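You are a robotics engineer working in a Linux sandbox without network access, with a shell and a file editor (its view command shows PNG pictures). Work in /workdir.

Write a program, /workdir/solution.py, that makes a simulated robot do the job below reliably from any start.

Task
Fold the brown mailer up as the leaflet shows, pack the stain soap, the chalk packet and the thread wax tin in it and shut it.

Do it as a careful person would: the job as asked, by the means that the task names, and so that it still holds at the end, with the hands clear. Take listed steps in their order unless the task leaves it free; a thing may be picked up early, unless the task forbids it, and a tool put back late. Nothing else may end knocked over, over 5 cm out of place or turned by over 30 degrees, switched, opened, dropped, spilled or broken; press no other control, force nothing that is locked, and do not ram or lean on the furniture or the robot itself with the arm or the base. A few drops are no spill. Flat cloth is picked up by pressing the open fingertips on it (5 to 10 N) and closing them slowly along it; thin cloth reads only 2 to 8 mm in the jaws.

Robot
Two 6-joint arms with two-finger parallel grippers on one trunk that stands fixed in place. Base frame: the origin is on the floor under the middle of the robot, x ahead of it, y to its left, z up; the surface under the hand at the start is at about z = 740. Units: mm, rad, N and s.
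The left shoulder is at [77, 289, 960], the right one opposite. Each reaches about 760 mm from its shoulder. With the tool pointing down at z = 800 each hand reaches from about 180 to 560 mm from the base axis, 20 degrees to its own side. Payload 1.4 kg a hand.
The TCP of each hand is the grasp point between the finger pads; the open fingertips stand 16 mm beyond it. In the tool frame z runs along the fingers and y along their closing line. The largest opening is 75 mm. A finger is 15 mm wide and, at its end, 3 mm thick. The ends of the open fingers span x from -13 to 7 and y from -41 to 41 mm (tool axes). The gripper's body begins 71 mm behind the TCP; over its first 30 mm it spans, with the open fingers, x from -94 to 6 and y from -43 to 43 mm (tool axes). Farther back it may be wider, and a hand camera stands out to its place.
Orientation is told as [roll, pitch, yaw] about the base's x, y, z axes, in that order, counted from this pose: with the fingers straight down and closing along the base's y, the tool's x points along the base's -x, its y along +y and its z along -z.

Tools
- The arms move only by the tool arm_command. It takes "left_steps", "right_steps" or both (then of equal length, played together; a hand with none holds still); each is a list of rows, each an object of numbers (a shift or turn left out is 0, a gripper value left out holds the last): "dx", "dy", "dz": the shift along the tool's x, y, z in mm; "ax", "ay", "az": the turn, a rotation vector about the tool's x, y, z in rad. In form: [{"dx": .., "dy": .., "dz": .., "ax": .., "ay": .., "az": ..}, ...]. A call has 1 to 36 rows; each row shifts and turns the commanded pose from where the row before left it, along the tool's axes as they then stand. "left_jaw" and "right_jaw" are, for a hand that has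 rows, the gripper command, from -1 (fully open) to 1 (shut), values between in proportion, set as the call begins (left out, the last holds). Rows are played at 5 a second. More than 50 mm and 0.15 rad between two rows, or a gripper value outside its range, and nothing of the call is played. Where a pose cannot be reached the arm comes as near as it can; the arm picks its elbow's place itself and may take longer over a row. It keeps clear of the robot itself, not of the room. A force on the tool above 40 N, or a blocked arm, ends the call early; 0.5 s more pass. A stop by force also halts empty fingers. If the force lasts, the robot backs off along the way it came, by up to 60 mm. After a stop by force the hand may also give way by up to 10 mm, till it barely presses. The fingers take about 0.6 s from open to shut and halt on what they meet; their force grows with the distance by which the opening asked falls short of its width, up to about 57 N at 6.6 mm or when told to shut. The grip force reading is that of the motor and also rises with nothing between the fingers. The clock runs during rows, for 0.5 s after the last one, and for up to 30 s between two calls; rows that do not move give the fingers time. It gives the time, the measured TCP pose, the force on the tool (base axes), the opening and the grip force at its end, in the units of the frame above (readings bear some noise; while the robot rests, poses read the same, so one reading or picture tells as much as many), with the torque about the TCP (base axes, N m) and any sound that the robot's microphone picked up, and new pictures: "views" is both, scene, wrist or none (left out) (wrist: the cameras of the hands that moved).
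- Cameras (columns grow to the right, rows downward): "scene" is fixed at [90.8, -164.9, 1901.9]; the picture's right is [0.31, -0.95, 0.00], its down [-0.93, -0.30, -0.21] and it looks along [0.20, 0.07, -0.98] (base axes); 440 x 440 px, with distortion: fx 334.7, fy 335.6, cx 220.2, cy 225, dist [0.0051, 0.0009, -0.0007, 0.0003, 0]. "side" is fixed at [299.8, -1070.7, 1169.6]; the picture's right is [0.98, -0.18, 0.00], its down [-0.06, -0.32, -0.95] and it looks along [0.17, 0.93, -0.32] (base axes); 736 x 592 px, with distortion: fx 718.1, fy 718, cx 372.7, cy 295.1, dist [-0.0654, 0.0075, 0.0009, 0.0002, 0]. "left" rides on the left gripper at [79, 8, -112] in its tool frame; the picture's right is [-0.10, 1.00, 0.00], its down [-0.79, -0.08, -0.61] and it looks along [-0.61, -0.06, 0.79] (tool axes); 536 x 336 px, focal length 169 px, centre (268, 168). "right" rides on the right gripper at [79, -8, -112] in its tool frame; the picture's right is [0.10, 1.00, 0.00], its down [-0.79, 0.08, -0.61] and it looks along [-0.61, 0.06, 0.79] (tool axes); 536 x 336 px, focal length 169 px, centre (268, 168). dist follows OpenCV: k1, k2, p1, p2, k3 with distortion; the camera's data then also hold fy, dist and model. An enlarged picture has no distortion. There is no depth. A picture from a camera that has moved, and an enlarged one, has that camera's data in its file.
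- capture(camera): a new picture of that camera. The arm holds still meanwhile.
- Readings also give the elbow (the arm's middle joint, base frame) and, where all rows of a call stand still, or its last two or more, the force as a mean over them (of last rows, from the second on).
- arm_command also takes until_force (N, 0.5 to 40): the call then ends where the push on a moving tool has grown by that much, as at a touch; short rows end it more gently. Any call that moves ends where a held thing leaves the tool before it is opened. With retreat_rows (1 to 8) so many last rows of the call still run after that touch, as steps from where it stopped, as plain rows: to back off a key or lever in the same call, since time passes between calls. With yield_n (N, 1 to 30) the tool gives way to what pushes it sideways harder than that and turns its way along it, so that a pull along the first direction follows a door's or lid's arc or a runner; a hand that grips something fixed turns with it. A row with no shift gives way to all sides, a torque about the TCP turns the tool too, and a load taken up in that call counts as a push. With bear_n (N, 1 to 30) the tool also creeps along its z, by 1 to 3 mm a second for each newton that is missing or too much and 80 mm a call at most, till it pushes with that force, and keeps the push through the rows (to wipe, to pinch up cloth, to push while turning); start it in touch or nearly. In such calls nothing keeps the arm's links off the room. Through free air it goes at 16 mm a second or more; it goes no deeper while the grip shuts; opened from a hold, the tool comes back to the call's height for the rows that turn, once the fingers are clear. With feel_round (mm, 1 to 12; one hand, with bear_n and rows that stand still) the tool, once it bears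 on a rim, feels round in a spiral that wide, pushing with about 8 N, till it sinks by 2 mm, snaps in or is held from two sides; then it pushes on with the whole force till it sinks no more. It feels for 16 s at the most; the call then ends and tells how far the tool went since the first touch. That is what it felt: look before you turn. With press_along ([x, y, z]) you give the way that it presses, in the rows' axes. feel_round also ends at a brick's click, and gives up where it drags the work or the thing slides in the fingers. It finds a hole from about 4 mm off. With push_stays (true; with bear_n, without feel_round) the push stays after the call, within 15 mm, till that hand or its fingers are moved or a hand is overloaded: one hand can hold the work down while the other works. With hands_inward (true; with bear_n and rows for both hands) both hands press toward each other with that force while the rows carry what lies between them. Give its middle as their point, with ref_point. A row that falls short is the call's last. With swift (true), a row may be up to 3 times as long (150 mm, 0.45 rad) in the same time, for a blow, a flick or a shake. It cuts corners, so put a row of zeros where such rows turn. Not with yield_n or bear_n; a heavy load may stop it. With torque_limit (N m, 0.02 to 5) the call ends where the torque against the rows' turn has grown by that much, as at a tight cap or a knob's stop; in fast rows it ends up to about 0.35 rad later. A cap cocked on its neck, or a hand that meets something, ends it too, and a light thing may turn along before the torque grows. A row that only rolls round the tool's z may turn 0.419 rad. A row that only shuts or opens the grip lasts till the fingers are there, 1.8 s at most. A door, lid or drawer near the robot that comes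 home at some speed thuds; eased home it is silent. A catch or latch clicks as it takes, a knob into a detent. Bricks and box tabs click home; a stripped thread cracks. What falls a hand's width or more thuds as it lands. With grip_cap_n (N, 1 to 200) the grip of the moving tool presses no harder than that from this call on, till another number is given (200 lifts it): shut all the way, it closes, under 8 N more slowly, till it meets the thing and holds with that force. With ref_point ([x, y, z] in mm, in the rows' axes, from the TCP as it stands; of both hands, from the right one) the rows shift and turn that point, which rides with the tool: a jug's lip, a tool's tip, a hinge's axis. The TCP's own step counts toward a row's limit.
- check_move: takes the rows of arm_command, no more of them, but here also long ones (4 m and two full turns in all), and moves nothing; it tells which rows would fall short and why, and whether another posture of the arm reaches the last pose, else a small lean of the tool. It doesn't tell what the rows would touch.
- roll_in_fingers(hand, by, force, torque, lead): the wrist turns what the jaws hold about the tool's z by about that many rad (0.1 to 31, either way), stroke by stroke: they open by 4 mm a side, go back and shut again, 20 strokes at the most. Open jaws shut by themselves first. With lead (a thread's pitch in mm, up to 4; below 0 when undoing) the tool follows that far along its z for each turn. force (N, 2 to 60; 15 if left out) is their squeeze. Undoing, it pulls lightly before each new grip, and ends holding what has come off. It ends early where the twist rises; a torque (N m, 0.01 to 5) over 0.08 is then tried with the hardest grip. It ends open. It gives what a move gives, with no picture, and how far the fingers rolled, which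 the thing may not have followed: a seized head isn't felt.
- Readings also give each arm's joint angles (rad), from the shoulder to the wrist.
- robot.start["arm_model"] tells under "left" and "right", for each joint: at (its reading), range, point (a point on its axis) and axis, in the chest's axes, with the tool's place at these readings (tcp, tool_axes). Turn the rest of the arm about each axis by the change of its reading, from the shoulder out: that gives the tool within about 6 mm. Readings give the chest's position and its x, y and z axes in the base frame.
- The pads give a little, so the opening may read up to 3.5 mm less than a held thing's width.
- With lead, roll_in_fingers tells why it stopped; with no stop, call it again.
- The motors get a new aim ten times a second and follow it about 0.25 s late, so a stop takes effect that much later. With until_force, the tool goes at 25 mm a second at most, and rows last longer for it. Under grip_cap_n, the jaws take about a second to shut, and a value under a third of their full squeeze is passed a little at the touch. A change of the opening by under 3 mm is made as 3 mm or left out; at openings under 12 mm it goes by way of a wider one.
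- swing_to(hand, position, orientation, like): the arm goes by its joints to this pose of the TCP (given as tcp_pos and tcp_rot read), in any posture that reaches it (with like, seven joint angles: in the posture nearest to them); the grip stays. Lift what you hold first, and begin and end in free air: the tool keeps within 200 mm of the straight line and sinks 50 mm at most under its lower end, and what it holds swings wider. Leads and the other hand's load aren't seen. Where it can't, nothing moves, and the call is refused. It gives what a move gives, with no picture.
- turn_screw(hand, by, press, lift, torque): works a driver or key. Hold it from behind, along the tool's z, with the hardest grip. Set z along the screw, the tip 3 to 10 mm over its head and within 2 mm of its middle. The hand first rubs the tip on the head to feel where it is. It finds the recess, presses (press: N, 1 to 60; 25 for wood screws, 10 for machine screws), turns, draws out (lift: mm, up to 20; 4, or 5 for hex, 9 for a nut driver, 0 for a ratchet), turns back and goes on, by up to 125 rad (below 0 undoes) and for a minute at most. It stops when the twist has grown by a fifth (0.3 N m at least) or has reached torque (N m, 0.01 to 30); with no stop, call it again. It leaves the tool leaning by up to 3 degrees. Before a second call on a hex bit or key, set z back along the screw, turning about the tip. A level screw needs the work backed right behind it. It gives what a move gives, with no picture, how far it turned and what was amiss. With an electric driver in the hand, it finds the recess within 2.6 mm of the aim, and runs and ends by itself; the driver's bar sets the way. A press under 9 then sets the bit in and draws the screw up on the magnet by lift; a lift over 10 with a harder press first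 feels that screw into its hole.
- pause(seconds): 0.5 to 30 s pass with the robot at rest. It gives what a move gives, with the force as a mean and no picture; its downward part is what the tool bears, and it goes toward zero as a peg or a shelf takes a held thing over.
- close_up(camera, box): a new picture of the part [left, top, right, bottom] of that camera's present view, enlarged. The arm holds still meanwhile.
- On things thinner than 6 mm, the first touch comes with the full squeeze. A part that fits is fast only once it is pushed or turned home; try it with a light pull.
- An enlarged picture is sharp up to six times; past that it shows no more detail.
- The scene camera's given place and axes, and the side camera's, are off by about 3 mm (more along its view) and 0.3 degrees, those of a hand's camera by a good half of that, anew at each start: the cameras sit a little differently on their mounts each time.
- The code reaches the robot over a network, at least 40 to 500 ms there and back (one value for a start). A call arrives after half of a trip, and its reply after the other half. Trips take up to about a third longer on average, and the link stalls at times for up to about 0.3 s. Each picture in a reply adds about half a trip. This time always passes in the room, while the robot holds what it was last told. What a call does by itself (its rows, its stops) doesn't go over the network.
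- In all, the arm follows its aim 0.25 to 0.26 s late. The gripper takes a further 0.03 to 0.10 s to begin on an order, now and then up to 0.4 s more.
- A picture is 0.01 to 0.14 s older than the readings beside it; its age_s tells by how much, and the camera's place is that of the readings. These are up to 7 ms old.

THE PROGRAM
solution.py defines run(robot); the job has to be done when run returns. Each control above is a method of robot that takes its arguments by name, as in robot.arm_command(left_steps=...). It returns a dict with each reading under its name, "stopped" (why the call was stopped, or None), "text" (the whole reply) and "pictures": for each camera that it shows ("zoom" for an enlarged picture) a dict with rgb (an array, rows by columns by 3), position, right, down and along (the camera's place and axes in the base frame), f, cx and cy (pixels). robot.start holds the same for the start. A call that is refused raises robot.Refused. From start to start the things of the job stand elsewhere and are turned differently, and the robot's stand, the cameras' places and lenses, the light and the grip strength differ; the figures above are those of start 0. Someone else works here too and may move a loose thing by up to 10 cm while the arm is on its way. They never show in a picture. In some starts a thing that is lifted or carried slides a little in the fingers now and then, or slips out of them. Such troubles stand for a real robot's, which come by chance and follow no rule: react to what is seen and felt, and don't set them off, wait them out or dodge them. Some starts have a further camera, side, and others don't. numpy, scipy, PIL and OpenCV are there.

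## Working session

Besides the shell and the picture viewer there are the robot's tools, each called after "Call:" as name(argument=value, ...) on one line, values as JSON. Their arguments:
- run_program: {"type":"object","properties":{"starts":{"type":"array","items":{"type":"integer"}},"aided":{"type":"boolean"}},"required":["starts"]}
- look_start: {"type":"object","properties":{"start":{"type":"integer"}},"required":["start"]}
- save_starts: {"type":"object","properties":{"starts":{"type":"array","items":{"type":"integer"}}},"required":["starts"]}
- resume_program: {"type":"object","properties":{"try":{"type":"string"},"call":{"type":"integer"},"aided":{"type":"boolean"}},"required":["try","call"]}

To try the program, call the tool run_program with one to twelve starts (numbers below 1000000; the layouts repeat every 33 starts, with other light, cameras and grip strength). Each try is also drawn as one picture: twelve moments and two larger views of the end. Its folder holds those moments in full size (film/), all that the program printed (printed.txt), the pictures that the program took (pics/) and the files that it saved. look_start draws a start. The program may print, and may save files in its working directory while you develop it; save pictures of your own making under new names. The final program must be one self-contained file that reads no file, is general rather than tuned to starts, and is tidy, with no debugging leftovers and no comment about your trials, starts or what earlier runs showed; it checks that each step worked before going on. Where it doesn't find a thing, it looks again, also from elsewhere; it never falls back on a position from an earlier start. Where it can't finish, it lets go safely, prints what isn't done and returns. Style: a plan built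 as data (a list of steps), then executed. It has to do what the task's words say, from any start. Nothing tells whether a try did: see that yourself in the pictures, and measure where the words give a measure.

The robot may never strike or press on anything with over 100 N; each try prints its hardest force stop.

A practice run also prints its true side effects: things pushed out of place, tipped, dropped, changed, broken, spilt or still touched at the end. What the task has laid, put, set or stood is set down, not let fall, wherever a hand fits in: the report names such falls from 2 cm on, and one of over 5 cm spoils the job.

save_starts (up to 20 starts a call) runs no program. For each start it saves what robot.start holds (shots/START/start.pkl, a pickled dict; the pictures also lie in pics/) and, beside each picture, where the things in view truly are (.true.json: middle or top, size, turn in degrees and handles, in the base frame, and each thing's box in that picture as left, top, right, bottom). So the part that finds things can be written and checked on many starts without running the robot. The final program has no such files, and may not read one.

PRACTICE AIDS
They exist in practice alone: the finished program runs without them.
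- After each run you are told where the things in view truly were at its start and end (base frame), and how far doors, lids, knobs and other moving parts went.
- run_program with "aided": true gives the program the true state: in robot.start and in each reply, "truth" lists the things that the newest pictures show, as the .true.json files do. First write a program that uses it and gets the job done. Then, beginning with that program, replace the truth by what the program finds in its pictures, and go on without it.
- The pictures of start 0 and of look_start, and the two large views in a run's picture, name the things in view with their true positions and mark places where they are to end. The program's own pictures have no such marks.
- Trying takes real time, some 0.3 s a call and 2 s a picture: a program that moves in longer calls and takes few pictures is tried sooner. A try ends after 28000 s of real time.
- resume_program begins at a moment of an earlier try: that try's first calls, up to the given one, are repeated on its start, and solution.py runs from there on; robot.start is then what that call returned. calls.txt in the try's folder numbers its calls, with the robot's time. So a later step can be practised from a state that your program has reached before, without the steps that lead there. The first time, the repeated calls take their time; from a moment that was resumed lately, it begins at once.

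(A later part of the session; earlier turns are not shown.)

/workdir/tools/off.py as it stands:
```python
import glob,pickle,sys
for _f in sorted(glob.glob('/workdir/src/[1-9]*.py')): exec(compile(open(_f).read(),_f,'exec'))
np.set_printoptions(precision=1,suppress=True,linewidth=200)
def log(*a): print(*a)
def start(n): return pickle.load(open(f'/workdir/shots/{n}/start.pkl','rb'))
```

```bash
cd /workdir; cat src/60_items.py; cat exp/dev.py exp/t2.py exp/all.py
```

```text
# ---- handling the things

GRASP_HEIGHT = 7
SEARCH_SIGHTS = [WATCH, ASIDE, (330, 330, 980, 0, 15, 0), (300, 130, 1000, -30, 15, -30), (300, 260, 960, -90, 0, 0),
                 (270, 340, 960, 100, 0, 0), (270, 500, 960, 100, 0, 0), (480, 380, 1000, 0, 25, 0)]


def spot_item(work, item):
    """Where a thing lies; if that is not known, look for it with all cameras, and with the hands moved about."""
    for sight, camera in product(SEARCH_SIGHTS, CAMERAS):
        if not work.places.get(item):
            work.park(sight)
            work.places[item] = work.table.search(work.body.view(camera), item)
    if not work.places[item]:
        raise Failed(f"the {item.name} is not to be seen")
    return work.places[item]


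def glance(work, hand, item, near, hidden=0):
    """Look for a thing near a pose through a hand's camera; so many mm of it may be hidden."""
    work.places[item] = find_item(work.body.view(hand), item, near.p[:2] - 160, near.p[:2] + 160, 16 + hidden)
    return work.places[item]


def neighbours(work, item):
    return [(i, pose) for i, pose in work.places.items() if pose and i != item]


def hand_for(pose):
    return "left" if pose.p[1] > 0 else "right"


def hover(grasp):
    return Waypoint(grasp.shifted(45 * Z - 55 * grasp.r[:, 2]))


def plan_grasp(work, item, pose, packing):
    """The grasp across a thing's width: at its packing lean, or at any lean and a little askew. None if there is none."""
    if packing and pose.p[0] < 270:
        return None
    hand = hand_for(pose)
    arm, outward = work.arms[hand], azimuth(from_shoulder(hand, pose.p))
    if item.length == item.width:
        choices = [(abs(off) / 3, outward + off, 0) for off in (0, 30, -30, 60, -60)]
    else:
        quarters = (0, 90, 180, 270) if item.length < 60 else (0, 180)
        choices = [(abs(wrap(pose.yaw + quarter - outward)) / 10 + abs(skew), pose.yaw + quarter + skew, skew)
                   for quarter, skew in product(quarters, (0,) if packing else (0, 10, -10, 18, -18))]
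    leans = [item.lean] if packing else [item.lean, -15, 0, 10, 20, 30, 41]
    for _, yaw, _, lean in sorted((cost + abs(lean - item.lean) / 8, yaw, skew, lean)
                                  for (cost, yaw, skew), lean in product(choices, leans)):
        grasp = Pose(pose.p + GRASP_HEIGHT * Z, facing(yaw, lean, yaw))
        fingers = grasp([(x, y, 0) for x in (-12, 6) for y in (-44, 44)])
        if all(gap_to(i, p, fingers).min() > 3 for i, p in neighbours(work, item)) \
                and min(arm.slack(grasp), arm.slack(hover(grasp).pose)) > 8:
            return grasp
    return None


def pick(work, item, packing):
    """Take a thing after a last look through the hand's camera.

    Returns the hand and its pose in the thing's frame, or None if the thing does not lie as it was thought to.
    """
    hand, planned = hand_for(work.places[item]), plan_grasp(work, item, work.places[item], packing)
    work.park(hands=[other(hand)])
    work.body.travel({hand: [hover(planned)]}, jaws={hand: 75}, rest=6)
    pose = glance(work, hand, item, planned)
    grasp = pose and plan_grasp(work, item, pose, packing)
    if not grasp or np.linalg.norm(planned.twist_to(grasp) / np.repeat((25, 0.6), 3)) > 1:
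        return None
    work.places[item] = None
    work.body.follow(hand, [Waypoint(grasp.shifted(up * Z - back * grasp.r[:, 2]))
                            for up, back in ((35, 20), (28, 5), (18, 0), (8, 0), (0, 0))])
    work.body.grip(hand, 0, rest=6, grip_cap_n=25)
    work.laden.add(hand)
    check_held(work, hand, item)
    return hand, Pose(GRASP_HEIGHT * Z, turn(Z, 90 - azimuth(grasp.r[:, 1])) @ grasp.r)


def check_held(work, hand, item):
    if not item.width - 6 < work.arms[hand].width < item.width + 20:
        work.laden.discard(hand)
        raise Failed(f"the {item.name} is not between the fingers")


def carry(work, hand, item, waypoints, step=25):
    """Take a held thing from waypoint to waypoint, giving the robot's beam a berth."""
    arm = work.arms[hand]
    for waypoint in waypoints:
        way = [next((p for p in (pose.shifted(x * X) for x in range(0, 91, 10)) if arm.slack(p) > 6), pose)
               for pose in between(arm.goal, [waypoint.pose], 50, 0.2)[:-1]]
        work.body.move({hand: [*map(Waypoint, way), waypoint]}, step)
        check_held(work, hand, item)


def drag(work, item, swept):
    """With the fingertips on its top, draw a thing that is too far off or too near for a grasp to where it can be taken."""
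    pose = work.places[item]
    hand = hand_for(pose)
    out = from_shoulder(hand, pose.p)
    pull, r = X, facing(0, np.interp(pose.p[0], (160, 190), (-24, -14)), 0)
    if np.linalg.norm(out) > 400:
        pull = -vec(*unit(out), 0)
        r = turn(np.cross(Z, pull), np.clip((np.linalg.norm(out) - 408) / 5, 20, 58)) @ facing(azimuth(out) - 90 * side(hand))
    start, way = pose.p + item.height * Z + 8 * pull, pose.p + np.outer(range(0, 121, 20), pull)
    for neighbour in [i for i, p in neighbours(work, item) if gap_to(i, p, way).min() < 55]:
        set_aside(work, neighbour, np.r_[swept, way + 25 * np.cross(pull, Z), way - 25 * np.cross(pull, Z)])
    work.places[item] = None
    work.park(hands=[other(hand)])
    work.body.travel({hand: [hover(Pose(start, r))]}, jaws={hand: 75}, rest=6)
    seen = glance(work, hand, item, pose)
    if seen and np.linalg.norm(seen.p - pose.p) < 25:
        start, work.places[item] = start + seen.p - pose.p, None
        work.body.follow(hand, [Waypoint(Pose(start + up * Z - back * r[:, 2], r)) for up, back in ((20, 20), (12, 5), (6, 0))],
                         jaws={hand: 0})
        work.body.move({hand: [Waypoint(Pose(start, r), -5 * Z), Waypoint(Pose(start + 120 * pull, r), 3 * pull - 5 * Z)]}, 8)
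        work.withdraw(hand, 60)


def swept_points(work):
    """Points of the table that the mailer will pass over or stand on."""
    first, second = raising_place(work.table), working_place(work.table)
    poses = plan_slide(work.table, work.box, first)[::2] + slide_path(first, second, second.yaw - first.yaw)[::2]
    fingers = [first([(40, -160, 0), (-10, 350, 0)]), second([(-300, -10, 0), (300, -10, 0)])]
    return np.concatenate(fingers + [pose(np.r_[BLANK_RIM[0][::5], PRESS_SPOTS[::4]]) for pose in poses + [first, second]])


def waiting_place(work, item, hand, grip, swept):
    """A free place for a thing, where the hand that holds it can put it down and later take it for packing."""
    spots = np.array([(x, -side(hand) * y, TABLE) for x, y in product(range(290, 620, 15), range(290, 560, 15))])
    gaps = [np.linalg.norm(spots[:, None] - swept, axis=-1).min(1) - 75, work.table.room(spots) - 130,
            work.table.inset(spots) - 50, spots[:, 0] - work.table.low[0] - 85]
    gaps += [np.linalg.norm(spots - pose.p, axis=1) - 105 for _, pose in neighbours(work, item)]
    merit = np.minimum(np.min(gaps, 0), 15) - np.abs(np.linalg.norm(from_shoulder(hand, spots), axis=1) - 350) / 30 \
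        - np.linalg.norm(spots - work.arms[hand].goal.p, axis=1) / 60
    for spot, askew in product(spots[np.argsort(-merit)[:60]], (0, 35, 60)):
        pose = on_table(*spot[:2], azimuth(from_shoulder(hand, spot)) + askew * side(hand))
        if work.arms[hand].slack((pose * grip).shifted((-15, 0, 28))) > 10 and plan_grasp(work, item, pose.shifted(-15 * X), True):
            return pose
    raise Failed(f"there is no free place for the {item.name}")


def set_aside(work, item, swept):
    """See to it that a thing lies clear of the swept points, where it can be taken for packing."""
    gap = 35
    for _ in range(7):
        pose = spot_item(work, item)
        if gap_to(item, pose, swept).min() > gap and plan_grasp(work, item, pose, True):
            return
        if plan_grasp(work, item, pose, False) is None:
            drag(work, item, swept)
        elif taken := pick(work, item, False):
            hand, grip = taken
            place = waiting_place(work, item, hand, grip, swept)
            down, held = Waypoint(place * grip), work.arms[hand].goal
            carry(work, hand, item, [Waypoint(held.shifted(24 * Z - 8 * held.r[:, 2])), down.shifted(28 * Z)])
            carry(work, hand, item, [down.shifted(6 * Z), Waypoint(down.pose, -3 * Z)], 6)
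            work.withdraw(hand, 70, 75)
            work.laden.clear()
            glance(work, hand, item, place)
            gap = 10
    raise Failed(f"the {item.name} does not get to a free place")


def clear_table(work):
    places = {item: spot_item(work, item) for item in ITEMS}
    swept = swept_points(work)
    for item in sorted(ITEMS, key=lambda i: np.linalg.norm(from_shoulder(hand_for(places[i]), places[i].p))):
        set_aside(work, item, swept)
    work.look()


def packed(work, item):
    return (np.abs(work.box.inverse()(spot_item(work, item).p)[:2]) < (85, 50)).all()


def pack(work, item):
    """Set a thing on the mailer's floor; next to a side wall it goes down on its inner edge first."""
    if packed(work, item):
        return
    for _ in range(4):
        set_aside(work, item, work.box(cuboid((-100, -60, 0), (100, 60, 0))))
        if taken := pick(work, item, True):
            break
    else:
        raise Failed(f"the {item.name} is not where a hand can take it")
    hand, grip = taken
    s, held = side(hand), work.arms[hand].goal
    flat = Pose((*item.spot, CARD), turn(Z, 90))
    down = Waypoint(work.box * hinge(flat.p + np.sign(item.roll) * item.width / 2 * X, Y, item.roll) * flat * grip)
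    low, beside = (Waypoint(work.box * Pose(spot, flat.r) * grip) for spot in ((225 * s, -5, 32), (215 * s, -45, 95)))
    above = Waypoint(work.box * Pose((item.spot[0], min(item.spot[1], -15), 95), flat.r) * grip)
    carry(work, hand, item, [Waypoint(held.shifted(28 * Z)), low, beside, above, down.shifted(80 * Z)])
    work.body.follow(hand, [down.shifted(h * Z) for h in (65, 50, 36, 26, 14, 5)])
    check_held(work, hand, item)
    work.body.move({hand: [Waypoint(down.pose, -3 * Z)]}, 3, rest=1)
    work.body.move({hand: [down]})
    work.body.grip(hand, work.arms[hand].width + 11, grip_cap_n=200)
    work.laden.clear()
    work.body.move({hand: [down.shifted(25 * Z), down.shifted(90 * Z)]}, 15)
    work.body.grip(hand, 75)
    glance(work, hand, item, down.pose, 22)
    work.body.move({hand: [above, beside]}, 15)
    work.look()
    if not packed(work, item):
        raise Failed(f"the {item.name} is not in the mailer")

# ---- development harness
import pickle, base64, zlib, traceback, time as _time
np.set_printoptions(precision=1, suppress=True, linewidth=220)
_SNAP=[0]; TAG=['']
def log(*a):
    open('log.txt','a').write(' '.join(f'{x:.1f}' if isinstance(x,(float,np.floating)) else str(x) for x in a)+'\n')
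class Counted:
    def __init__(s,robot,n=0): s._r=robot; s.n=n; s.start=robot.start; s.Refused=robot.Refused; s.last=robot.start; s.pic=robot.start; s.T={}
    def __getattr__(s,name):
        f=getattr(s._r,name)
        def g(**kw):
            if name=='pause' and HOLDS: where(WORK[0],*HANDS); truth(WORK[0],'hold',side=False)
            r=f(**kw); s.n+=1; s.last=r
            if 'time' in r: s.lastmove=r
            if r.get('pictures'): s.pic=r; s.T.update(things(r))
            extra=[f'{k}: {v}' for k,v in r.items() if not any(w in k for w in ('stops so far','tcp','force','torque','grip_','joint','elbow','chest','time','text','stopped','truth','pictures','taken'))]
            if r.get('stopped'): extra.append(r['stopped'])
            if extra and name!='check_move': log('   note',s.n,extra)
            return r
        return g
SHORT=lambda n:n.replace("brown mailer ","").replace('left ','L').replace('right ','R').replace(' wall','').replace('wall ','').replace('lid wing','wing').replace('front ear','fe').replace('back ear','be').replace(' flap','')
ORDER='floor front back Lfe Rfe Lbe Rbe Louter Ltop Linner Router Rtop Rinner lid Lwing Rwing tuck'.split()
LONG={SHORT(n):n for n in PANELS}
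def angles_of(T):
    A={SHORT(n):t['now'] for n,t in T.items() if 'now' in t}
    m=T.get('brown mailer')
    if m: A['floor']=m['tilt']
    if m and m['tilt']<3:
        P={SHORT(n):t for n,t in T.items()}; frame=on_table(*m['centre'][:2],m['yaw'])
        for wall,k in (('back',1),('front',-1)):
            for e,sx in (('L',-1),('R',1)):
                n=e+wall[0]+'e'
                if wall not in A and n in P:
                    c=frame.inverse()(P[n]['centre']); G=np.arange(0,170,2.)
                    A[wall]=G[np.argmin([np.linalg.norm((panel_poses(Pose(),{wall:g,LONG[n]:A[n]})[LONG[n]]((sx*128.7,k*96.6,1.5))-c)[1:]) for g in G])]
    return A
def snap(tag,rgb):
    cv2.imwrite(f's{_SNAP[0]:03d}_{tag.replace(" ","_")}.jpg',rgb[:,:,::-1]); _SNAP[0]+=1
def report(work,tag,T):
    A=angles_of(T); m=T.get('brown mailer'); out=''
    if m:
        out='box %.0f %.0f %.0f tilt %d'%(*m['centre'][:2],m['yaw'],m['tilt'])
        if work.box: out+=' err %.1f %.1f %.1f'%(*((work.box*work.panel('floor')).p[:2]-m['centre'][:2]),wrap(work.box.yaw-m['yaw']))
    items=[]
    for it in ITEMS:
        if it.name in T and work.box and np.abs(work.box.inverse()(T[it.name]['centre'])[:2]).max()<130:
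            t=T[it.name]; fr=on_table(*m['centre'][:2],m['yaw']) if m else work.box
            items.append('%s(%.0f %.0f %.0f y%.0f t%d)'%(it.name.split()[-1],*fr.inverse()(t['centre']),wrap(t['yaw']-fr.yaw),t['tilt']))
    log(f'[{work.body.robot.n}] {tag}:',' '.join(f'{k}={A[k]:.0f}'+(f'({work.shape[LONG[k]]:.0f})' if abs(A[k]-work.shape[LONG[k]])>3.5 else '') for k in ORDER if k in A and (abs(A[k])>1.5 or work.shape[LONG[k]])),'|',out,*items)
    return A
def things(r): return {t['name']:t for t in r.get('truth',[])}
def side_picture(work,tag,point=None,size=460):
    b=work.body
    if 'side' not in work.sidecam: return {}
    v=View(work.sidecam['side']);m=work.box((0,20,70)) if point is None else point;u=v.project(m);k=size/2*v.focal[0]/v.pose.inverse()(m)[2]
    H,W=v.rgb.shape[:2];k=min(k,H/1.6-1);u=np.clip(u,[k,k*.8],[W-k,H-k*.8])
    r=b.robot.close_up(camera='side',box=[int(u[0]-k),int(u[1]-k*.8),int(u[0]+k),int(u[1]+k*.8)])
    snap(tag,r['pictures']['zoom']['rgb']); return things(r)
def truth(work,tag='',side=True,scene=True):
    T={}
    if scene or 'side' not in work.sidecam: v=work.body.view('scene',work.box(cuboid((-230,-120,0),(230,200,0)))); T=things(work.body.robot.pic); snap(tag,v.rgb)
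    if side: T.update(side_picture(work,tag))
    return report(work,tag,T)
def keep(work,tag,views,T,before=None):
    pickle.dump(dict(tag=tag,views=[dict(png=cv2.imencode('.png',v.rgb)[1],focal=v.focal,centre=v.centre,dist=v.dist,p=v.pose.p,r=v.pose.r) for v in views],before=before,box=work.box and (work.box.p,work.box.yaw),shape=dict(work.shape),truth=T,angles={LONG[k]:v for k,v in angles_of(T).items()}),open(f'look_{work.body.robot.n:04d}.pkl','wb'))
def where(work,*hands,tag=''):
    for h in hands:
        a=work.arms[h];p=a.pose()
        log('   ',tag,h[0],'tip',work.box.inverse()(p.p),'miss',work.box.r.T@(p.p-a.goal.p),'read',-work.box.r.T@a.force,'felt','w',a.width)
_look=Work.look
def strip(views,h=330): return np.hstack([cv2.resize(v.rgb,(v.rgb.shape[1]*h//v.rgb.shape[0],h),interpolation=cv2.INTER_AREA) for v in views])
def look(self,*loose,**k):
    r=self.body.robot; r.T={}; before=(self.box.p,self.box.yaw,dict(self.shape),loose); self.views=[]
    try: return _look(self,*loose,**k)
    finally:
        if self.views:
            T=r.T; snap(TAG[0],strip(self.views))
            if SIDE and self.shape['front']: T.update(side_picture(self,TAG[0]))
            keep(self,TAG[0],self.views,T,before); A=report(self,TAG[0],T)
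            if FEED: self.shape.update({LONG[k]:v for k,v in A.items() if LONG[k] in loose})
Work.look=look
FEED=False
_find=find_item
def find_item(view,item,*a,**k):
    p=_find(view,item,*a,**k); r=WORK[0].body.robot; t=things(r.pic).get(item.name); cam=list(r.pic['pictures'])[0]
    log(f'    [{r.n}] {cam} {item.name}:',None if p is None else '%.0f %.0f %.0f'%(*p.p[:2],p.yaw),'' if not t else 'true %.0f %.0f %.0f y%.0f t%d'%(*t['centre'],t['yaw'],t['tilt']))
    if cam in HANDS: keep(WORK[0],'wrist '+item.name,[view],things(r.pic))
    return p
WORK=[None]
def enc(o):
    if isinstance(o,Item): return ('@item',o.name)
    if isinstance(o,Counted): return None
    if isinstance(o,list) and o and isinstance(o[0],View): return []
    if isinstance(o,TableMap): return ('@obj','TableMap',dict(cell=o.cell,low=o.low))
    if isinstance(o,(Work,Body,Arm,Pose,View,Table)): return ('@obj',type(o).__name__,enc(o.__dict__))
    if isinstance(o,dict): return {enc(k):enc(v) for k,v in o.items()}
    if isinstance(o,(list,tuple)): return type(o)(enc(v) for v in o)
    if isinstance(o,np.ndarray) and o.ndim==3 and o.size>1e5: return ('@zeros',o.shape,str(o.dtype))
    if isinstance(o,np.ndarray) and o.size>5e4: return ('@half',np.minimum(o,255).astype(np.uint8))
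    return o
def dec(o):
    if isinstance(o,tuple) and o and isinstance(o[0],str) and o[0][:1]=='@':
        if o[0]=='@obj': c=globals()[o[1]];x=c.__new__(c);x.__dict__.update(dec(o[2]));return x
        if o[0]=='@zeros': return np.zeros(o[1],o[2])
        if o[0]=='@half': return o[1].astype(float)
        if o[0]=='@item': return next(i for i in ITEMS if i.name==o[1])
    if isinstance(o,dict): return {dec(k):dec(v) for k,v in o.items()}
    if isinstance(o,(list,tuple)): return type(o)(dec(v) for v in o)
    return o
def checkpoint(work,name,nxt):
    pickle.dump((work.body.robot.n,nxt,enc(work)),open(f'ck_{name}.pkl','wb'))
def short_name(entry): return entry[1].__name__+''.join('_'+(a.name.split()[-1] if isinstance(a,Item) else a[0] if isinstance(a,str) else str(len(a))) for a in entry[2])
def steps(work,first,last=None,retry=True):
    names=[short_name(e) for e in PLAN]
    a=names.index(first) if first else 0; b=names.index(last)+1 if last else len(PLAN)
    for i in range(a,b):
        TAG[0]=names[i]
        if getattr(work,'again',0): work.again=False; amiss(work,PLAN[i])
        checkpoint(work,names[i],names[i])
        if retry:
            if not attempt(work,PLAN[i]): log('GAVE UP at',names[i]); return False
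        else: PLAN[i][1](work,*PLAN[i][2])
    checkpoint(work,names[b] if b<len(PLAN) else 'end',names[b] if b<len(PLAN) else None)
    log('END calls',work.body.robot.n); return True
_let_go=Work.let_go
def let_go(self):
    log(f'[{self.body.robot.n}] TROUBLE in',TAG[0],':',traceback.format_exc().strip().split('\n')[-1],'@',[f'{f.name}:{f.lineno}' for f in traceback.extract_tb(sys.exc_info()[2])][1:])
    if self.box: where(self,*HANDS); truth(self,'trouble')
    COUNT[TAG[0]]=COUNT.get(TAG[0],0)+1
    if STOP is True or isinstance(STOP,str) and TAG[0].startswith(STOP) or STOP and STOP==COUNT[TAG[0]]: raise SystemExit
    _let_go(self)
    self.again=True; checkpoint(self,f'{TAG[0]}_{COUNT[TAG[0]]}',TAG[0]); self.again=False
COUNT={}
Work.let_go=let_go
import sys
HOLDS=False; SIDE=False; STOP=False
def run(robot):
    nxt=None
    if STATES:
        t,STATE=min(STATES,key=lambda s:abs(s[0]-robot.start['time'])); assert abs(t-robot.start['time'])<1.5,(t,robot.start['time'])
        n,nxt,e=pickle.loads(zlib.decompress(base64.b64decode(STATE))); work=dec(e); work.body.robot=Counted(robot,n); work.arms=work.body.arms
        work.body.__dict__.setdefault('clicks',0); work.__dict__.setdefault('curled',set()); work.__dict__.setdefault('laden',set()); work.__dict__.setdefault('latched',{h for h in HANDS if work.shape[h+' outer']>80})
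    else:
        work=Work(Counted(robot)); work.sidecam={k:v for k,v in robot.start['pictures'].items() if k=='side'}
    WORK[0]=work
    try: experiment(work,nxt)
    except SystemExit: pass
    except Exception:
        log(traceback.format_exc())
        if work.box: where(work,*HANDS); truth(work,'crash')
TRACE=None; LOC={}
_play=Body.play
def play(self,commands,*a,**k):
    _play(self,commands,*a,**k)
    w=WORK[0]; f=sys._getframe(1)
    while f.f_code.co_name in ('play','play2','drive','move','follow','travel','grip'): f=f.f_back
    if TRACE and w.box and sys._getframe(1).f_code.co_name!='play':
        LOC.clear(); LOC.update(f.f_locals)
        mode=TRACE(f.f_code.co_name,f.f_lineno,self.robot.n)
        if mode: where(w,*commands,tag=f'{self.robot.n} {f.f_code.co_name}:{f.f_lineno}')
        if mode and mode>1: truth(w,f'{f.f_code.co_name}{f.f_lineno}',side=mode>2,scene=mode!=3)
        if mode==5:
            for h in commands: snap('wrist',self.view(h).rgb)
Body.play=play
def line(text,nth=0):
    return [i+1 for i,l in enumerate(SOURCE.split('\n')) if text in l][nth]
PLAYS=dict(crease_back=10,crease_front=9,fold_front=17,fold_back=13,fold_ears=42,roll_side=50,pack=20,fold_wing=28,shut_lid=40)
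ARMED=[None]; _play2=Body.play
def play2(self,commands,*a,**k):
    _play2(self,commands,*a,**k)
    if ARMED[0] is not None:
        ARMED[0]-=1
        if ARMED[0]<=0: ARMED[0]=None; raise Failed('INJECTED')
Body.play=play2
def spoil(i,kind,value):
    step=PLAN[i]; done=[]
    def action(work,*a):
        if not done:
            done.append(1); log('INJECT',kind,value,'in',TAG[0])
            if kind=='abort': ARMED[0]=value
            else: work.box=on_table(*(work.box.p[:2]+value[:2]),work.box.yaw+value[2])
        try: step.action(work,*a)
        finally: ARMED[0]=None
    action.__name__=step.action.__name__
    PLAN[i]=step._replace(action=action)
def experiment(work,nxt):
    global TRACE,HOLDS
    seed=int(abs(work.body.robot.start['left_tcp_pos'][0])*10+abs(work.body.robot.start['right_tcp_pos'][1])*10)
    rng=np.random.default_rng(seed)
    ids=[i for i,s in enumerate(PLAN[:-1]) if s.action.__name__ in PLAYS]
    if not nxt:
        for i in [*rng.choice(ids,3,replace=False),len(PLAN)-1]:
            n=PLAYS[PLAN[i].action.__name__]; spoil(i,'abort',int(rng.integers(n//4,n)))
    steps(work,nxt)
def experiment(work,nxt):
    global TRACE,HOLDS
    HOLDS=True
    TRACE=lambda f,l,n: 1 if f in ('curl_flap','roll_side','squeeze','catch','press','hold_side','fold_ear') else 0
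    steps(work,nxt)
```

```bash
cd /workdir; cat src/70_fold.py
```

```text
# ---- folding. A crease keeps about six tenths of the angle that it is bent to, so each is bent well beyond its aim.

def crease_back(work):
    """Hold the back wall down and tip the floor up. On this long lever a fingertip's friction is enough to start it."""
    body, hand, x, finger, first = work.body, "right", 42, vec(0, -28, 0), work.shape["back"]

    def steep(floor):
        return pointing(0, 7 - floor / 4, -X)

    def edge(floor, across, inward, off=0):
        angles = {"floor": floor, "front": min(floor / 3, 5)}
        return work.against("front", (x, -131 - off, 0), angles, steep(floor), finger, across, inward)

    def face(floor, across=0, inward=0, depth=24):
        lean, = along(floor, [(20, 30), (100, 55)])
        bend = np.radians(min(floor + lean - 85, 0))
        spot = (x, depth * np.cos(bend) - 130.5, depth * np.sin(bend))
        return work.against("front", spot, {"floor": floor, "front": min(floor / 3, 6)}, pointing(0, lean, -X), finger, across, inward)

    work.hold("left", (-20, 88), pointing(25, -38, -X), 15)
    body.travel({hand: [face(first, depth=-20).shifted(70 * Z)]}, jaws={hand: 56})
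    if first < 6 and work.catch(hand, (x, -130.5), Y, steep(0), finger):
        body.move({hand: [edge(0, -4, 7), edge(1, 0, 7), edge(4, 0.7, 7), edge(12, 1.4, 6.5), edge(30, 1.6, 6)]}, 8)
        body.move({hand: [edge(30, 0, 1), edge(15, 0, 0, 5), edge(3, 0, 0, 15)]}, 12)
    body.move({hand: [face(first - 2, depth=depth).shifted(3.5 * Z) for depth in (-20, 0, 24)] + [face(first + 7, 0.5, 2)]}, 6)
    body.move({hand: [face(a, 1.6, 0.5) for a in spaced(first + 10, 108, 7)]}, 7)
    body.robot.pause(seconds=15)
    body.move({hand: [face(a) for a in range(102, 41, -6)] + [face(42, depth=-30).shifted(20 * Z)]})
    work.shape.update(floor=58, back=58)
    work.withdraw("left")


def crease_front(work):
    """Pinch the front wall in the air and turn it upright, so that the table bends the floor towards it."""
    if work.shape["floor"] + work.shape["front"] < 35:
        crease_back(work)
        work.look()
    body, hand, floor, first = work.body, "right", work.shape["floor"], work.shape["front"]

    def pinch(floor, front, back=0, force=0):
        r = turn(X, 90 - floor - front) @ pointing(32, 0, -X)
        return work.tip(work.panel("front", {"floor": floor, "front": front})((48, -104, 1.5)) - back * r[:, 2], r, force=-force * Z)

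    body.travel({hand: [pinch(floor, first, 80)]}, jaws={hand: 60})
    body.follow(hand, [pinch(floor, first, back) for back in (45, 15, 0)], 15)
    work.pinch(hand, "front wall")
    body.move({hand: [pinch(floor * (1 - t), first + (85 - first) * t, force=7 * t) for t in spaced(0, 1, 0.1)]
               + [pinch(0, 104, force=7)]}, 10)
    body.robot.pause(seconds=5)
    body.move({hand: [pinch(0, 60, force=2)]}, 10)
    work.shape.update(floor=0, front=58)
    work.withdraw(hand, 70, 50)


def fold_front(work):
    """Bend the raised front wall far over."""
    body, hand, finger, first = work.body, "right", vec(0, -20, 0), work.shape["front"]

    def face(angle, across=0, inward=0, off=0):
        r = pointing(-8, np.interp(angle, (45, 85), (40, 25)), -X)
        return work.against("front", (42, -116, -off), {"front": angle}, r, finger, across, inward)

    start = face(first, off=14)
    work.hold("left", (-12, 16), pointing(14, -25, -X), 18)
    body.travel({hand: [start.shifted(-70 * start.pose.r[:, 2])]}, jaws={hand: 40})
    body.follow(hand, [start, face(first, off=4)] + [face(a, min(4.3, (a - first) / 8), 1.5) for a in spaced(first + 8, 148, 10)], 8)
    body.robot.pause(seconds=15)
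    body.move({hand: [face(a) for a in range(140, 59, -10)]}, 10)
    work.shape["front"] = 83
    for h in (hand, "left"):
        work.withdraw(h)


def fold_back(work):
    """Bend the raised back wall far over. The fingertips begin on the lid and slide down to the wall, so as not to bend the lid."""
    body, hand, first, lid = work.body, "left", work.shape["back"], work.shape["lid"]

    def face(back, across=0, inward=0, off=2, height=36):
        r = pointing(*along(back + lid, [(60, 46, -56), (150, 24, -22)]), -X)
        angles = {"back": back, "lid": lid + max(height, 0) * across / 18}
        return work.against("lid" if height > 0 else "back", (20, 130 + height, -off), angles, r, across=across, inward=inward)

    work.hold("right", (218, 0), pointing(0, 40, -Y), 15)
    body.travel({hand: [work.tip((-160, 320, 190), pointing(40, -20, -X)), work.tip((-10, 250, 110), pointing(50, -48, -X))]},
                jaws={hand: 0})
    body.move({hand: [face(first - 10, off=25, height=45), face(first - 5, off=8)]}, 30)
    body.move({hand: [face(a, np.interp(a - first, (0, 40), (0.5, 2.7)), 1) for a in spaced(first, 110, 10)]}, 10)
    body.follow(hand, [face(a, across, 1.5, height=height) for a, across, height in
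                       ((118, 2.8, 24), (127, 3.2, 12), (135, 3.8, 2), (142, 4.4, -4), (147, 5, -5))])
    body.robot.pause(seconds=15)
    body.move({hand: [face(a, height=np.interp(a, (100, 150), (36, -5))) for a in range(140, 69, -10)]
               + [face(70, off=30, height=40), work.tip((-30, 230, 140), pointing(45, -38, -X))]}, 20)
    work.shape["back"] = 85
    body.travel({hand: [work.tip((-200, 260, 200), pointing(25, -5, -X))]})
    work.withdraw("right")


def shift_mailer(work, goal):
    """Take the mailer by its front wall and slide it to a place, unless it stands there."""
    if close_to(work.box, goal, 25, 8):
        return
    body, path, first = work.body, slide_path(work.box, goal, wrap(goal.yaw - work.box.yaw)), work.shape["front"]
    for front, lean, hand in product((np.clip(87, first, first + 15), first, first + 18), (12, 25, 38, 0, -15), HANDS):
        s = side(hand)
        spot = work.panel("front", {"front": (first + front) / 2})((45 * s, -100, 1.5))
        grip = Pose(spot, turn(X, 90 - front) @ pointing(lean, 0, -X))
        over = grip * Pose(-90 * Z)
        gate = natural(hand, work.box((205 * s, -20, 215)))
        way_in = [gate] * int(work.where(hand)[1] > -40) + [work.box * over]
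        way_out = goal * Pose((170 * s, -85, 150), grip.r)
        if min(map(work.arms[hand].slack, way_in + [box * grip for box in path[::3]] + [goal * over, way_out])) > 5:
            break
    else:
        raise Failed("the mailer's front wall is out of reach")
    work.park(ASIDE, [other(hand)])
    body.travel({hand: map(Waypoint, way_in)}, jaws={hand: 50})
    body.follow(hand, [Waypoint(work.box * grip * Pose(-back * Z)) for back in (45, 15, 0)], 15)
    work.pinch(hand, "front wall", rest=5, grip_cap_n=25)
    body.move({hand: [Waypoint(box * grip, -2 * Z) for box in path]}, 12)
    work.box = goal
    work.withdraw(hand, 70, 44)
    body.move({hand: [Waypoint(way_out)]})
    work.look()
    if not close_to(work.box, goal, 22, 6):
        raise Failed("the mailer has not come to its place")


def place_askew(work):
    goal = raising_place(work.table)
    if work.shape["front"] > RAISED[0]:
        shift_mailer(work, goal)
    elif work.shape["floor"] < FLAT[1] and not close_to(work.box, goal, 25, 8):
        slide_blank(work)


def place_square(work):
    if not work.latched or work.shape["lid"] < 20:
        shift_mailer(work, working_place(work.table))


EAR_IN = (79, 104)
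# an ear's angle, and the hand's lean and camera for it
EAR_HANDS = {"back": [(-6, -48, -2, -80), (35, -48, 15, -105), (80, -46, 32, -130), (145, -45, 40, -150)],
             "front": [(-6, -28, 24, -160), (35, -30, 22, -165), (80, -35, 12, -160), (145, -42, 2, -168)]}


def fold_ear(work, hand, wall):
    """Sweep an ear in, pushing low down so that its wall is not tipped."""
    body, s, name = work.body, side(hand), f"{hand} {wall} ear"
    spot = (144 * s, 75.5) if wall == "back" else (147 * s, -75.5)

    def face(angle, across=0, off=6):
        return work.against(name, (*spot, -off), {name: angle}, leaning(hand, *along(angle, EAR_HANDS[wall])), across=across)

    first = work.shape[name]
    start = face(first, off=20)
    body.move({hand: [start.shifted(work.box.r @ (50 * s, 0, 25))]}, 40, jaws={hand: 0})
    body.follow(hand, [start, face(first, off=13), face(first, 0.3)]
                + [face(a, np.interp(a, (40, 110), (1.2, 1.6))) for a in spaced(first + 12, 150, 10.5)])
    body.robot.pause(seconds=6)
    end = face(75, off=22)
    body.move({hand: [face(a) for a in range(150, 79, -10)] + [end, end.shifted(-50 * end.pose.r[:, 2])]}, 15)
    work.shape[name] = 89


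def fold_ears(work, hand):
    s, holder = side(hand), other(hand)
    gates = {"back": work.tip((260 * s, -20, 120), leaning(hand, -40, 0)),
             "front": work.tip((200 * s, -90, 120), leaning(hand, -25, 22, -150))}
    walls = [wall for wall in gates if work.shape[f"{hand} {wall} ear"] < EAR_IN[0]]
    if not walls:
        return
    if holder in work.latched:
        work.pinch_front(holder, 19)
    else:
        work.hold(holder, (-155 * s, -10), leaning(hand, 31, 7, -60))
    for wall in walls:
        work.body.travel({hand: [gates[wall]]}, jaws={hand: 0})
        fold_ear(work, hand, wall)
    work.body.travel({hand: [work.tip((260 * s, -20, 140), leaning(hand, -31, 7, -120))]})
    work.withdraw(holder, opening=44 * (holder in work.latched))


def stand_back_wall(work, hand):
    """Stand the back wall upright by pressing one of its ears down. Returns the way out again."""
    body, s, slant, first = work.body, side(hand), leaning(hand, -22, 28, -170), work.shape["back"]

    def ear(back, force=0, above=0):
        return work.tip(work.panel(f"{hand} back ear", {"back": back})((141 * s, 121 + above, 1.5)), slant, force=-force * Z)

    gate = work.tip((190 * s, -20, 130), slant)
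    body.travel({hand: [gate, ear(first, above=35)]}, jaws={hand: 0})
    body.follow(hand, [ear(first, above=20), ear(first, above=10)])
    body.move({hand: [ear(first)] + [ear(92, force) for force in range(1, 15)]}, 1.5, rest=1)
    work.shape["back"] = 87
    return {hand: [ear(90), ear(90, above=25), gate]}


def curl_flap(work, hand):
    """Lift a side flap by its edge, get the fingertips under it and raise it till it arches over the ears."""
    body, s = work.body, side(hand)
    finger, steep, low = vec(0, -20 * s, 0), leaning(hand, -10, 3), leaning(hand, -38, 5)

    def flap(outer, curl):
        return {f"{hand} outer": outer, f"{hand} top": curl / 2, f"{hand} inner": curl / 2}

    def edge(outer, curl, across, inward, off=0):
        return work.against(f"{hand} inner", (s * (246 + off), -8, 0), flap(outer, curl), steep, finger, across, inward)

    def face(outer, curl, opening):
        x, y, *lean = along(outer + curl, [(30, 234, -10, -38, 7), (60, 229, -10, -36, 15), (130, 222, 12, -42, 42)])
        return work.against(f"{hand} inner", (x * s, y, outer / 10 - 12), flap(outer, curl), leaning(hand, *lean),
                            (0, s * opening / 2, 0), 1.4)

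    body.travel({hand: [work.tip((270 * s, -8, 70), steep, finger)]}, jaws={hand: 40})
    if work.panel(f"{hand} inner")((246 * s, 0, 0))[2] < 15 and work.catch(hand, (246 * s, -8), -s * X, steep, finger):
        body.move({hand: [edge(0, 0, -4, 8), edge(0, 0, -1, 8)]})
        body.move({hand: [edge(*row) for row in ((1, 2, 0.5, 7), (3, 6, 1, 7), (6, 12, 1.3, 6.5), (9, 22, 1.5, 6),
                                                 (11, 35, 1.5, 5.5), (12, 50, 1.5, 5))]}, 4)
        body.move({hand: [edge(12, 50, 0, 1.5), edge(7, 36, 0, 0.5, 3), edge(3, 22, 0, 0, 10), edge(0, 15, 0, 0, 25)]}, 10)
    body.move({hand: [work.tip((275 * s, -10, 17), low)]}, 15, jaws={hand: 0})
    body.follow(hand, [work.tip((255 * s, -10, 9), low), work.tip((238 * s, -10, 9), low, force=-s * X)])
    for row in ((8, 22, 0), (18, 28, 0), (30, 33, 15), (45, 36, 32), (60, 38, 48), (75, 40, 60)):
        body.follow(hand, [face(*row)], jaws={hand: row[2]})


# the inner fingertip's place, the opening, the hand's lean and its push while it rolls a flap down
ROLL = [(77, 108, 60, -48, 1), (66, 105, 60, -43, 2), (59, 98, 60, -34, 3), (55, 88, 59, -27, 4), (54, 74, 57, -21, 4.5),
        (57, 59, 52, -16, 4.5), (63, 46, 45, -10, 3.5), (64, 34, 44, -4, 2), (66, 27, 41, -2, 2)]


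def roll_side(work, hand):
    """Curl a side flap over the ears, squeeze it shut low down and press its tabs home with the palm.

    The tabs go home only while the back wall stands between about 85 and 91 degrees. Till one side is latched, the other
    hand therefore takes that wall slowly through this range while the palm presses.
    """
    body, s, arm, helper = work.body, side(hand), work.arms[hand], other(hand)

    def astride(x, z, opening, lean=0, force=0):
        return work.tip((s * x, 15, z), leaning(hand, lean, 43), (0, s * opening / 2, 0), -force * Z)

    def palm(force):
        return work.tip((100 * s, -47, 76), leaning(hand, 0, 43), (6, 0, -87), -force * Z)

    def squeeze():
        body.move({hand: [astride(78, 27, 28)]}, jaws={hand: 28}, rest=2)
        body.move({hand: [astride(94, 23, 9)]}, 6, jaws={hand: 0}, rest=5)
        if not 6 < arm.width < 12:
            raise Failed(f"the {hand} side wall does not fold shut")
        body.move({hand: [Waypoint(arm.pose(), -4 * Z)]}, 3, rest=1)

    def press(opening):
        body.grip(hand, opening, rest=5)
        body.move({hand: [palm(6), palm(19)]}, 6, rest=8)

    if hand in work.latched:
        return
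    raised = work.shape[f"{hand} outer"] > 30
    if not raised:
        fold_ears(work, hand)
    if not work.latched:
        body.move(stand_back_wall(work, helper))
    work.pinch_front(helper, 19)
    if raised:
        body.travel({hand: [astride(220, 150, 60, -45), astride(200, 88, 60, -56)]}, jaws={hand: 60})
        body.follow(hand, [astride(x, z, 60, -56) for x, z in ((178, 86), (156, 87), (136, 91), (116, 97), (96, 103))])
    else:
        curl_flap(work, hand)
    work.shape.update({f"{hand} outer": 50, f"{hand} top": 30, f"{hand} inner": 45})
    body.clicks = 0
    for row in ROLL:
        body.follow(hand, [astride(*row)], jaws={hand: row[2]})
        if np.linalg.norm(arm.pose().p - arm.goal.p) > 24:
            raise Failed(f"the {hand} side flap has jammed between the fingers")
    body.move({helper: [work.on_front(helper, 87, 9)]})
    squeeze()
    work.withdraw(helper, 60, 44)
    for opening in (9.6, 10.2, 9.2, 10.6, 9.8):
        press(opening)
        way_out = None if body.clicks or work.latched else stand_back_wall(work, helper)
        if not body.clicks:
            body.move({hand: [palm(2)]})
            squeeze()
            press(opening)
        body.move({hand: [palm(2)]})
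        if way_out:
            body.move(way_out)
        if body.clicks:
            work.latched.add(hand)
            body.move({hand: [palm(20)]}, jaws={hand: 14}, rest=12)
            break
    else:
        work.pinch_front(helper, 12)
        for row in ROLL[::-1]:
            body.move({hand: [astride(*row[:4])]}, 10, jaws={hand: row[2]})
        body.move({hand: [astride(150, 130, 60, -45)]}, 10)
        raise Failed(f"the {hand} side wall's tabs have not clicked home")
    work.withdraw(hand, 80, 44)


def hold_lid(work, hand, lid):
    """Pinch the lid across the tuck's crease, set it at an angle and press the mailer on the table by it."""
    body, s, first = work.body, side(hand), work.shape["lid"]

    def at(angle, back=0, force=0):
        pose = work.panel("lid", {"lid": angle})
        r = turn(X, max(angle, 2)) @ leaning(hand, -42, 0, 0)
        return work.tip(pose((s * (45 + back), 240 + back, 1.5)), r, force=-force * Z)

    away = at(lid, 70).shifted(work.box.r @ (60 * s, -20, 0))
    body.travel({hand: [away, at(first, 68)]}, jaws={hand: 75})
    body.follow(hand, [at(first, back) for back in (55, 25, 0)], 15)
    body.move({hand: [at(lid)]}, 4, jaws={hand: 0})
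    work.pinch(hand, "lid")
    body.move({hand: [at(lid, force=8)]})
    return {hand: [at(lid - 5, 68), away]}


def fold_wing(work, hand):
    """Sweep a wing in with shut fingertips, then pinch it against the lid."""
    body, s, name, lid = work.body, side(hand), f"{hand} wing", 6

    def face(angle, opening=0, force=0, off=2):
        r = pointing(-55 * s, np.interp(angle, (0, 60, 130), (6, 4, -2)), Z)
        finger = (0, -np.sign(r[1, 1]) * opening / 2, 0)
        return work.against(name, (136 * s, 202.6, -off), {name: angle, "lid": lid}, r, finger, force)

    first, gate = work.shape[name], work.tip((230 * s, 0, 170), pointing(-45 * s, 5, Z))
    start = face(first, off=22)
    way_out = hold_lid(work, other(hand), lid)
    body.travel({hand: [gate, start.shifted(work.box.r @ (50 * s, 0, 10))]}, jaws={hand: 0})
    body.follow(hand, [start, face(first, off=10), face(first, 0, 1)] + [face(a, 0, 2.5) for a in spaced(first, 75, 15)[1:]])
    for opening in (20, 40, 58):
        body.move({hand: [face(75, opening, 2.5)]}, jaws={hand: opening})
    for angle, opening in ((90, 56), (105, 50), (120, 42), (135, 35), (150, 27)):
        body.follow(hand, [face(angle, opening, 2.5 * np.sin(np.radians(angle)))], jaws={hand: opening})
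    body.move({hand: [face(166, 12, off=0)]}, jaws={hand: 12}, rest=5)
    for angle, opening in ((150, 30), (130, 44), (105, 58)):
        body.move({hand: [face(angle, opening, off=4)]}, jaws={hand: opening})
    end = face(85, 58, off=10)
    body.move({hand: [end, end.shifted(work.box.r @ (70 * s, -10, 20))]})
    work.shape.update({name: 92, "lid": 2})
    body.travel({hand: [gate]})
    body.move({other(hand): [Waypoint(work.arms[other(hand)].goal)]})
    body.grip(other(hand), 60)
    body.move(way_out)


def hold_side(work, hand):
    """Press the mailer on the table by the top of a side wall, clear of the lid's way."""
    s, r, top = side(hand), leaning(hand, -36, 5), vec(100.5 * side(hand), 0, 72)
    work.body.travel({hand: [work.tip((220 * s, -30, 170), r), work.tip(top + (25 * s, 0, 45), r)]}, jaws={hand: 0})
    for _ in range(3):
        work.body.follow(hand, [work.tip(top + height * Z, r) for height in (25, 14, 6)])
        work.body.move({hand: [work.tip(top, r), work.tip(top, r, force=(-2.5 * s, 0, -18))]}, 5, rest=2)
        slip = work.where(hand) - top
        if slip[2] > -9:
            return
        work.withdraw(hand, 30)
        top[0] -= 4 * np.sign(slip[0])
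    raise Failed(f"the {hand} hand slips off the side wall")


def fold_tuck(work, hand):
    """Pinch the tuck from above and turn it to a right angle."""
    body, first = work.body, work.shape["lid"]

    def pinch(lid, tuck, height=30, torque=0):
        pose = work.panel("tuck", {"lid": lid, "tuck": tuck})
        way = work.tip(pose((45 * side(hand), 250 + height, 1.5)), pose.r @ turn(X, -90) @ leaning(hand, -15, 0, 0))
        return Waypoint(way.pose, torque=work.box.r @ X * torque)

    astride = [pinch(first, 30, height).shifted(work.box.r @ (0, 12, 5)) for height in (100, 80, 55, 32)]
    body.travel({hand: astride[:1]})
    body.follow(hand, astride[1:])
    body.move({hand: [pinch(first, 30)]}, jaws={hand: 0})
    work.pinch(hand, "tuck")
    body.move({hand: [pinch(np.interp(t, (30, 100), (first, -20)), t, torque=250) for t in range(40, 101, 10)]})
    body.move({hand: [pinch(np.interp(t, (50, 100), (first, -20)), t) for t in range(100, 49, -10)]})
    body.grip(hand, 40)
    body.move({hand: [pinch(first, 50, 60), pinch(first, 50, 95)]})
    work.shape.update(lid=max(first, -2), tuck=42)


# the lid's and the tuck's angles on the tuck's way inside the front wall
TUCK_IN = [(2, 50), (5, 62), (9, 74), (14, 84), (20, 92), (26, 99),
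           (28, 100), (34, 105), (40, 110), (47, 114), (54, 117), (59, 117), (64, 116), (68, 113)]


def shut_lid(work, hand):
    """Bring the lid down by its tuck, steer the tuck inside the front wall with a finger each side of its crease, and press."""
    body, depth = work.body, 39
    hold_side(work, other(hand))
    body.travel({hand: [work.tip((200 * side(hand), -10, 250), leaning(hand, -20, 35, -60))]}, jaws={hand: 70})
    if work.shape["tuck"] < 30:
        fold_tuck(work, hand)
    first, bent = work.shape["lid"], work.shape["tuck"] + 6

    def push(lid, tuck, force=True, depth=depth, off=1, lean=None):
        pose = work.panel("tuck", {"lid": lid, "tuck": tuck})
        across, bend = force * np.interp(tuck, (50, 100), (0, 240)) / depth, np.radians(tuck)
        down = (force * np.interp(lid - first, (-8, 30), (30, 210)) - across * (depth + 119 * np.cos(bend))) / (119 * np.sin(bend))
        return work.tip(pose((0, 250 + depth, -off)), leaning(hand, -15, lean or 23, 0), (0, 31 * side(hand), 0),
                        pose.r @ (0, max(down, -0.6 * across), across))

    def cage(lid, tuck):
        flap, cover = (work.panel(name, {"lid": lid, "tuck": tuck}) for name in ("tuck", "lid"))
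        r = leaning(hand, -12, np.interp(lid, (26, 47, 68), (14, 22, 34)), 0)
        point, normal, closing = flap((0, 250 + depth, 0)), cover.r[:, 2], -side(hand) * r[:, 1]
        opening = (cover((0, 200, 0)) - point) @ normal / (closing @ normal)
        lever = cover.inverse()(point + opening * closing)[1] - 130.6
        force = 200 / depth * (flap.r[:, 2] - normal * 119 * np.cos(np.radians(tuck)) / lever)
        return work.tip(point, r, (0, side(hand) * opening / 2, 0), force), opening

    def top(lid, opening, lean, force):
        return work.against("lid", (0, 217, 0), {"lid": lid}, leaning(hand, -12, lean, 0), (0, -side(hand) * opening / 2, 0), force)

    if first < 66:
        body.travel({hand: [push(first, bent, False, 80, 16 + first, 38)]}, jaws={hand: 60})
        body.follow(hand, [push(first, bent, False, *row) for row in ((60, 16, 33), (depth, 13, 26), (depth, 5))]
                    + [push(max(lid, first + lid / 8), max(tuck, bent)) for lid, tuck in TUCK_IN[:6]])
        for waypoint, opening in [cage(lid, tuck) for lid, tuck in TUCK_IN[6:] if lid > first + 3]:
            body.follow(hand, [waypoint], jaws={hand: opening})
        for row in ((69, 44, 30, 3.5), (70, 54, 22, 3.5), (71, 66, 20, 4)):
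            body.move({hand: [top(*row)]}, jaws={hand: row[1]})
    else:
        body.travel({hand: [top(first, 66, 20, 0).shifted(50 * Z)]}, jaws={hand: 66})
    body.follow(hand, [top(lid, 66, 20, 4.5) for lid in (76, 81, 86, 90)])
    body.move({hand: [top(90, 66, 20, 10)]}, rest=3)
    work.shape.update(lid=90, tuck=90)
    for h in (hand, other(hand)):
        work.withdraw(h, 70)
```

```bash
cd /workdir; cat lg.sh; cat tools/one.py; cat tools/looks.py; ls runs | tail -15; grep -n "fold_ears" runs/124_start66/log.txt | head -20; grep -n "fold_ears" runs/122_start76/log.txt | head
```

```text
#!/bin/bash
# lg.sh [run]: the newest log, shortened
cd /workdir; R=${1:-$(ls -dt runs/*/ | head -1)}; echo $R; sed -E -e 's/\| box/|/' -e 's/tilt 0 //' -e 's/ felt.*w / w /' -e 's/the commanded pose is now the measured one//' -e 's/ [LR][fb]e=(89|9[01])( |\([0-9]*\) )/ /g;s/ [LR][fb]e=(89|9[01]) / /g' -e 's/ [LR](outer|top|inner)=(8[6-9]|9[0-4])(\([0-9]*\))?//g' -e "${TIPS:-/^ *[0-9]* [a-z_]*:[0-9]* [lr] tip /d}" -e '/stopped in row [0-9]* \(.* hand\): the held thing left the tool; .\]/{/heard/!d}' ${NOITEM:+-e 's/ soap\(.*//'} $R/log.txt | cut -c1-${W:-190} | tail -${N:-100}
import sys; sys.path.insert(0,'/workdir/tools')
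from looks import *
d=pickle.load(open(sys.argv[1],'rb')); views=views_of(d)
box=on_table(*d['box'][0][:2],d['box'][1]); print(d['before'][3]); print({k:v for k,v in d['before'][2].items() if v}); print({k:v for k,v in d['shape'].items() if v}); print({k:round(v) for k,v in d['angles'].items() if abs(v)>1})
draw(views,box,d['shape'],'v/a.png')
W=[Witness(v,box) for v in views]; exp=d['before'][2]
true={**d['shape'],**{k:v for k,v in d['angles'].items() if k in d['before'][3]}}
for nm,s in (('fit',d['shape']),('true',true)): print(nm,[round(w.score(panel_poses(box,s)),1) for w in W],merit(W,box,s,exp))
draw(views,box,true,'v/b.png')
cv2.imwrite('v/a.png',np.vstack([cv2.imread('v/a.png'),cv2.imread('v/b.png')]))
import sys,time; sys.path.insert(0,'/workdir/tools')
import off; from off import *
def views_of(d):
    out=[]
    for v in d['views']:
        x=View.__new__(View); x.rgb=cv2.imdecode(v['png'],1); x.focal,x.centre,x.dist,x.pose=v['focal'],v['centre'],v['dist'],Pose(v['p'],v['r'])
        x.smooth=cv2.GaussianBlur(x.rgb.astype(np.float32),(0,0),0.7); out.append(x)
    return out
def load(pattern):
    for f in sorted(glob.glob(pattern)):
        d=pickle.load(open(f,'rb'))
        if d.get('before') is not None: yield f,d
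def draw(views,box,angles,path):
    ims=[]
    for v in views:
        im=v.rgb[:,:,::-1].copy()
        for n,p in panel_poses(box,angles).items(): cv2.polylines(im,[np.round(v.project(corners(n,p,1.5))*8).astype(np.int32)],True,(0,0,255),1,cv2.LINE_AA,3)
        ims.append(cv2.resize(im,(im.shape[1]*400//im.shape[0],400)))
    cv2.imwrite(path,np.hstack(ims))
122_start76
123_start47
124_start66
124_start68
124_start69
124_start70
124_start71
124_start72
124_start73
124_start74
124_start75
124_start77
124_start78
124_start79
125_start77
42:[317] fold_ears_r: front=86(68) Lfe=-6(-2) Rfe=-6 | box 389 4 -89 tilt 0 err 2.5 -3.9 -0.4
43:[371] fold_ears_r: front=76(68) back=72 Lfe=-6(-2) Rfe=92(0) Rbe=88 | box 388 2 -90 tilt 0 err 2.7 -3.5 0.1
44:[371] TROUBLE in fold_ears_r : <run_path>.Failed: the right front ear stands at 0 degrees @ []
48:[376] fold_ears_r: front=76(68) back=72 Lfe=-6 Rfe=92(1) Rbe=88 | box 388 2 -90 tilt 0 err 2.7 -3.4 0.1
49:[408] fold_ears_r: front=76(68) back=72 Lfe=-6 Rfe=93 Rbe=88 | box 388 1 -90 tilt 0 err 3.1 -3.6 0.1
50:[462] fold_ears_l: front=78 back=72 Lfe=92 Rfe=93 Rbe=88 | box 387 3 -89 tilt 0 err 2.4 -3.2 -0.3
34:[216] fold_ears_r: front=88 Lfe=-8 Rfe=-8 | box 393 4 -89 tilt 0 err 0.3 -1.5 -0.5
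82:[273] fold_ears_r: front=82(70) back=72 Lfe=-8(-2) Rfe=82(2) Rbe=95 | box 389 1 -91 tilt 0 err 0.4 -1.5 0.0
83:[273] TROUBLE in fold_ears_r : <run_path>.Failed: the right front ear stands at 2 degrees @ []
87:[278] fold_ears_r: front=82(73) back=72 Lfe=-8(2) Rfe=82(2) Rbe=95 | box 389 1 -91 tilt 0 err 0.3 -1.7 0.1
110:[310] fold_ears_r: front=78 back=72 Lfe=-8 Rfe=92 Rbe=95 | box 389 0 -91 tilt 0 err 0.3 -1.5 -0.0
158:[367] fold_ears_l: front=80 back=70 Lfe=93 Rfe=92 Lbe=94 | box 388 4 -90 tilt 0 err 0.3 -2.0 -0.4
```

```bash
cd /workdir; python3 tools/one.py runs/124_start66/look_0371.pkl
```

```text
('right back ear', 'right front ear')
{'front': np.float64(67.5), 'back': np.float64(84.0), 'left front ear': np.float64(-1.5), 'left back ear': np.float64(-7.5), 'right front ear': 89, 'right back ear': 89}
{'front': np.float64(68.5), 'back': np.float64(73.0), 'left front ear': np.float64(-2.5), 'left back ear': np.float64(-6.5), 'right back ear': np.float64(89.0)}
{'left front ear': -6, 'right front ear': 92, 'right back ear': 88, 'back': 72, 'front': 76}
fit [np.float64(701.2), np.float64(587.9), np.float64(624.0)] 1908.6664918039828
true [np.float64(699.9), np.float64(588.7), np.float64(617.5)] 1904.6559185215026
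```

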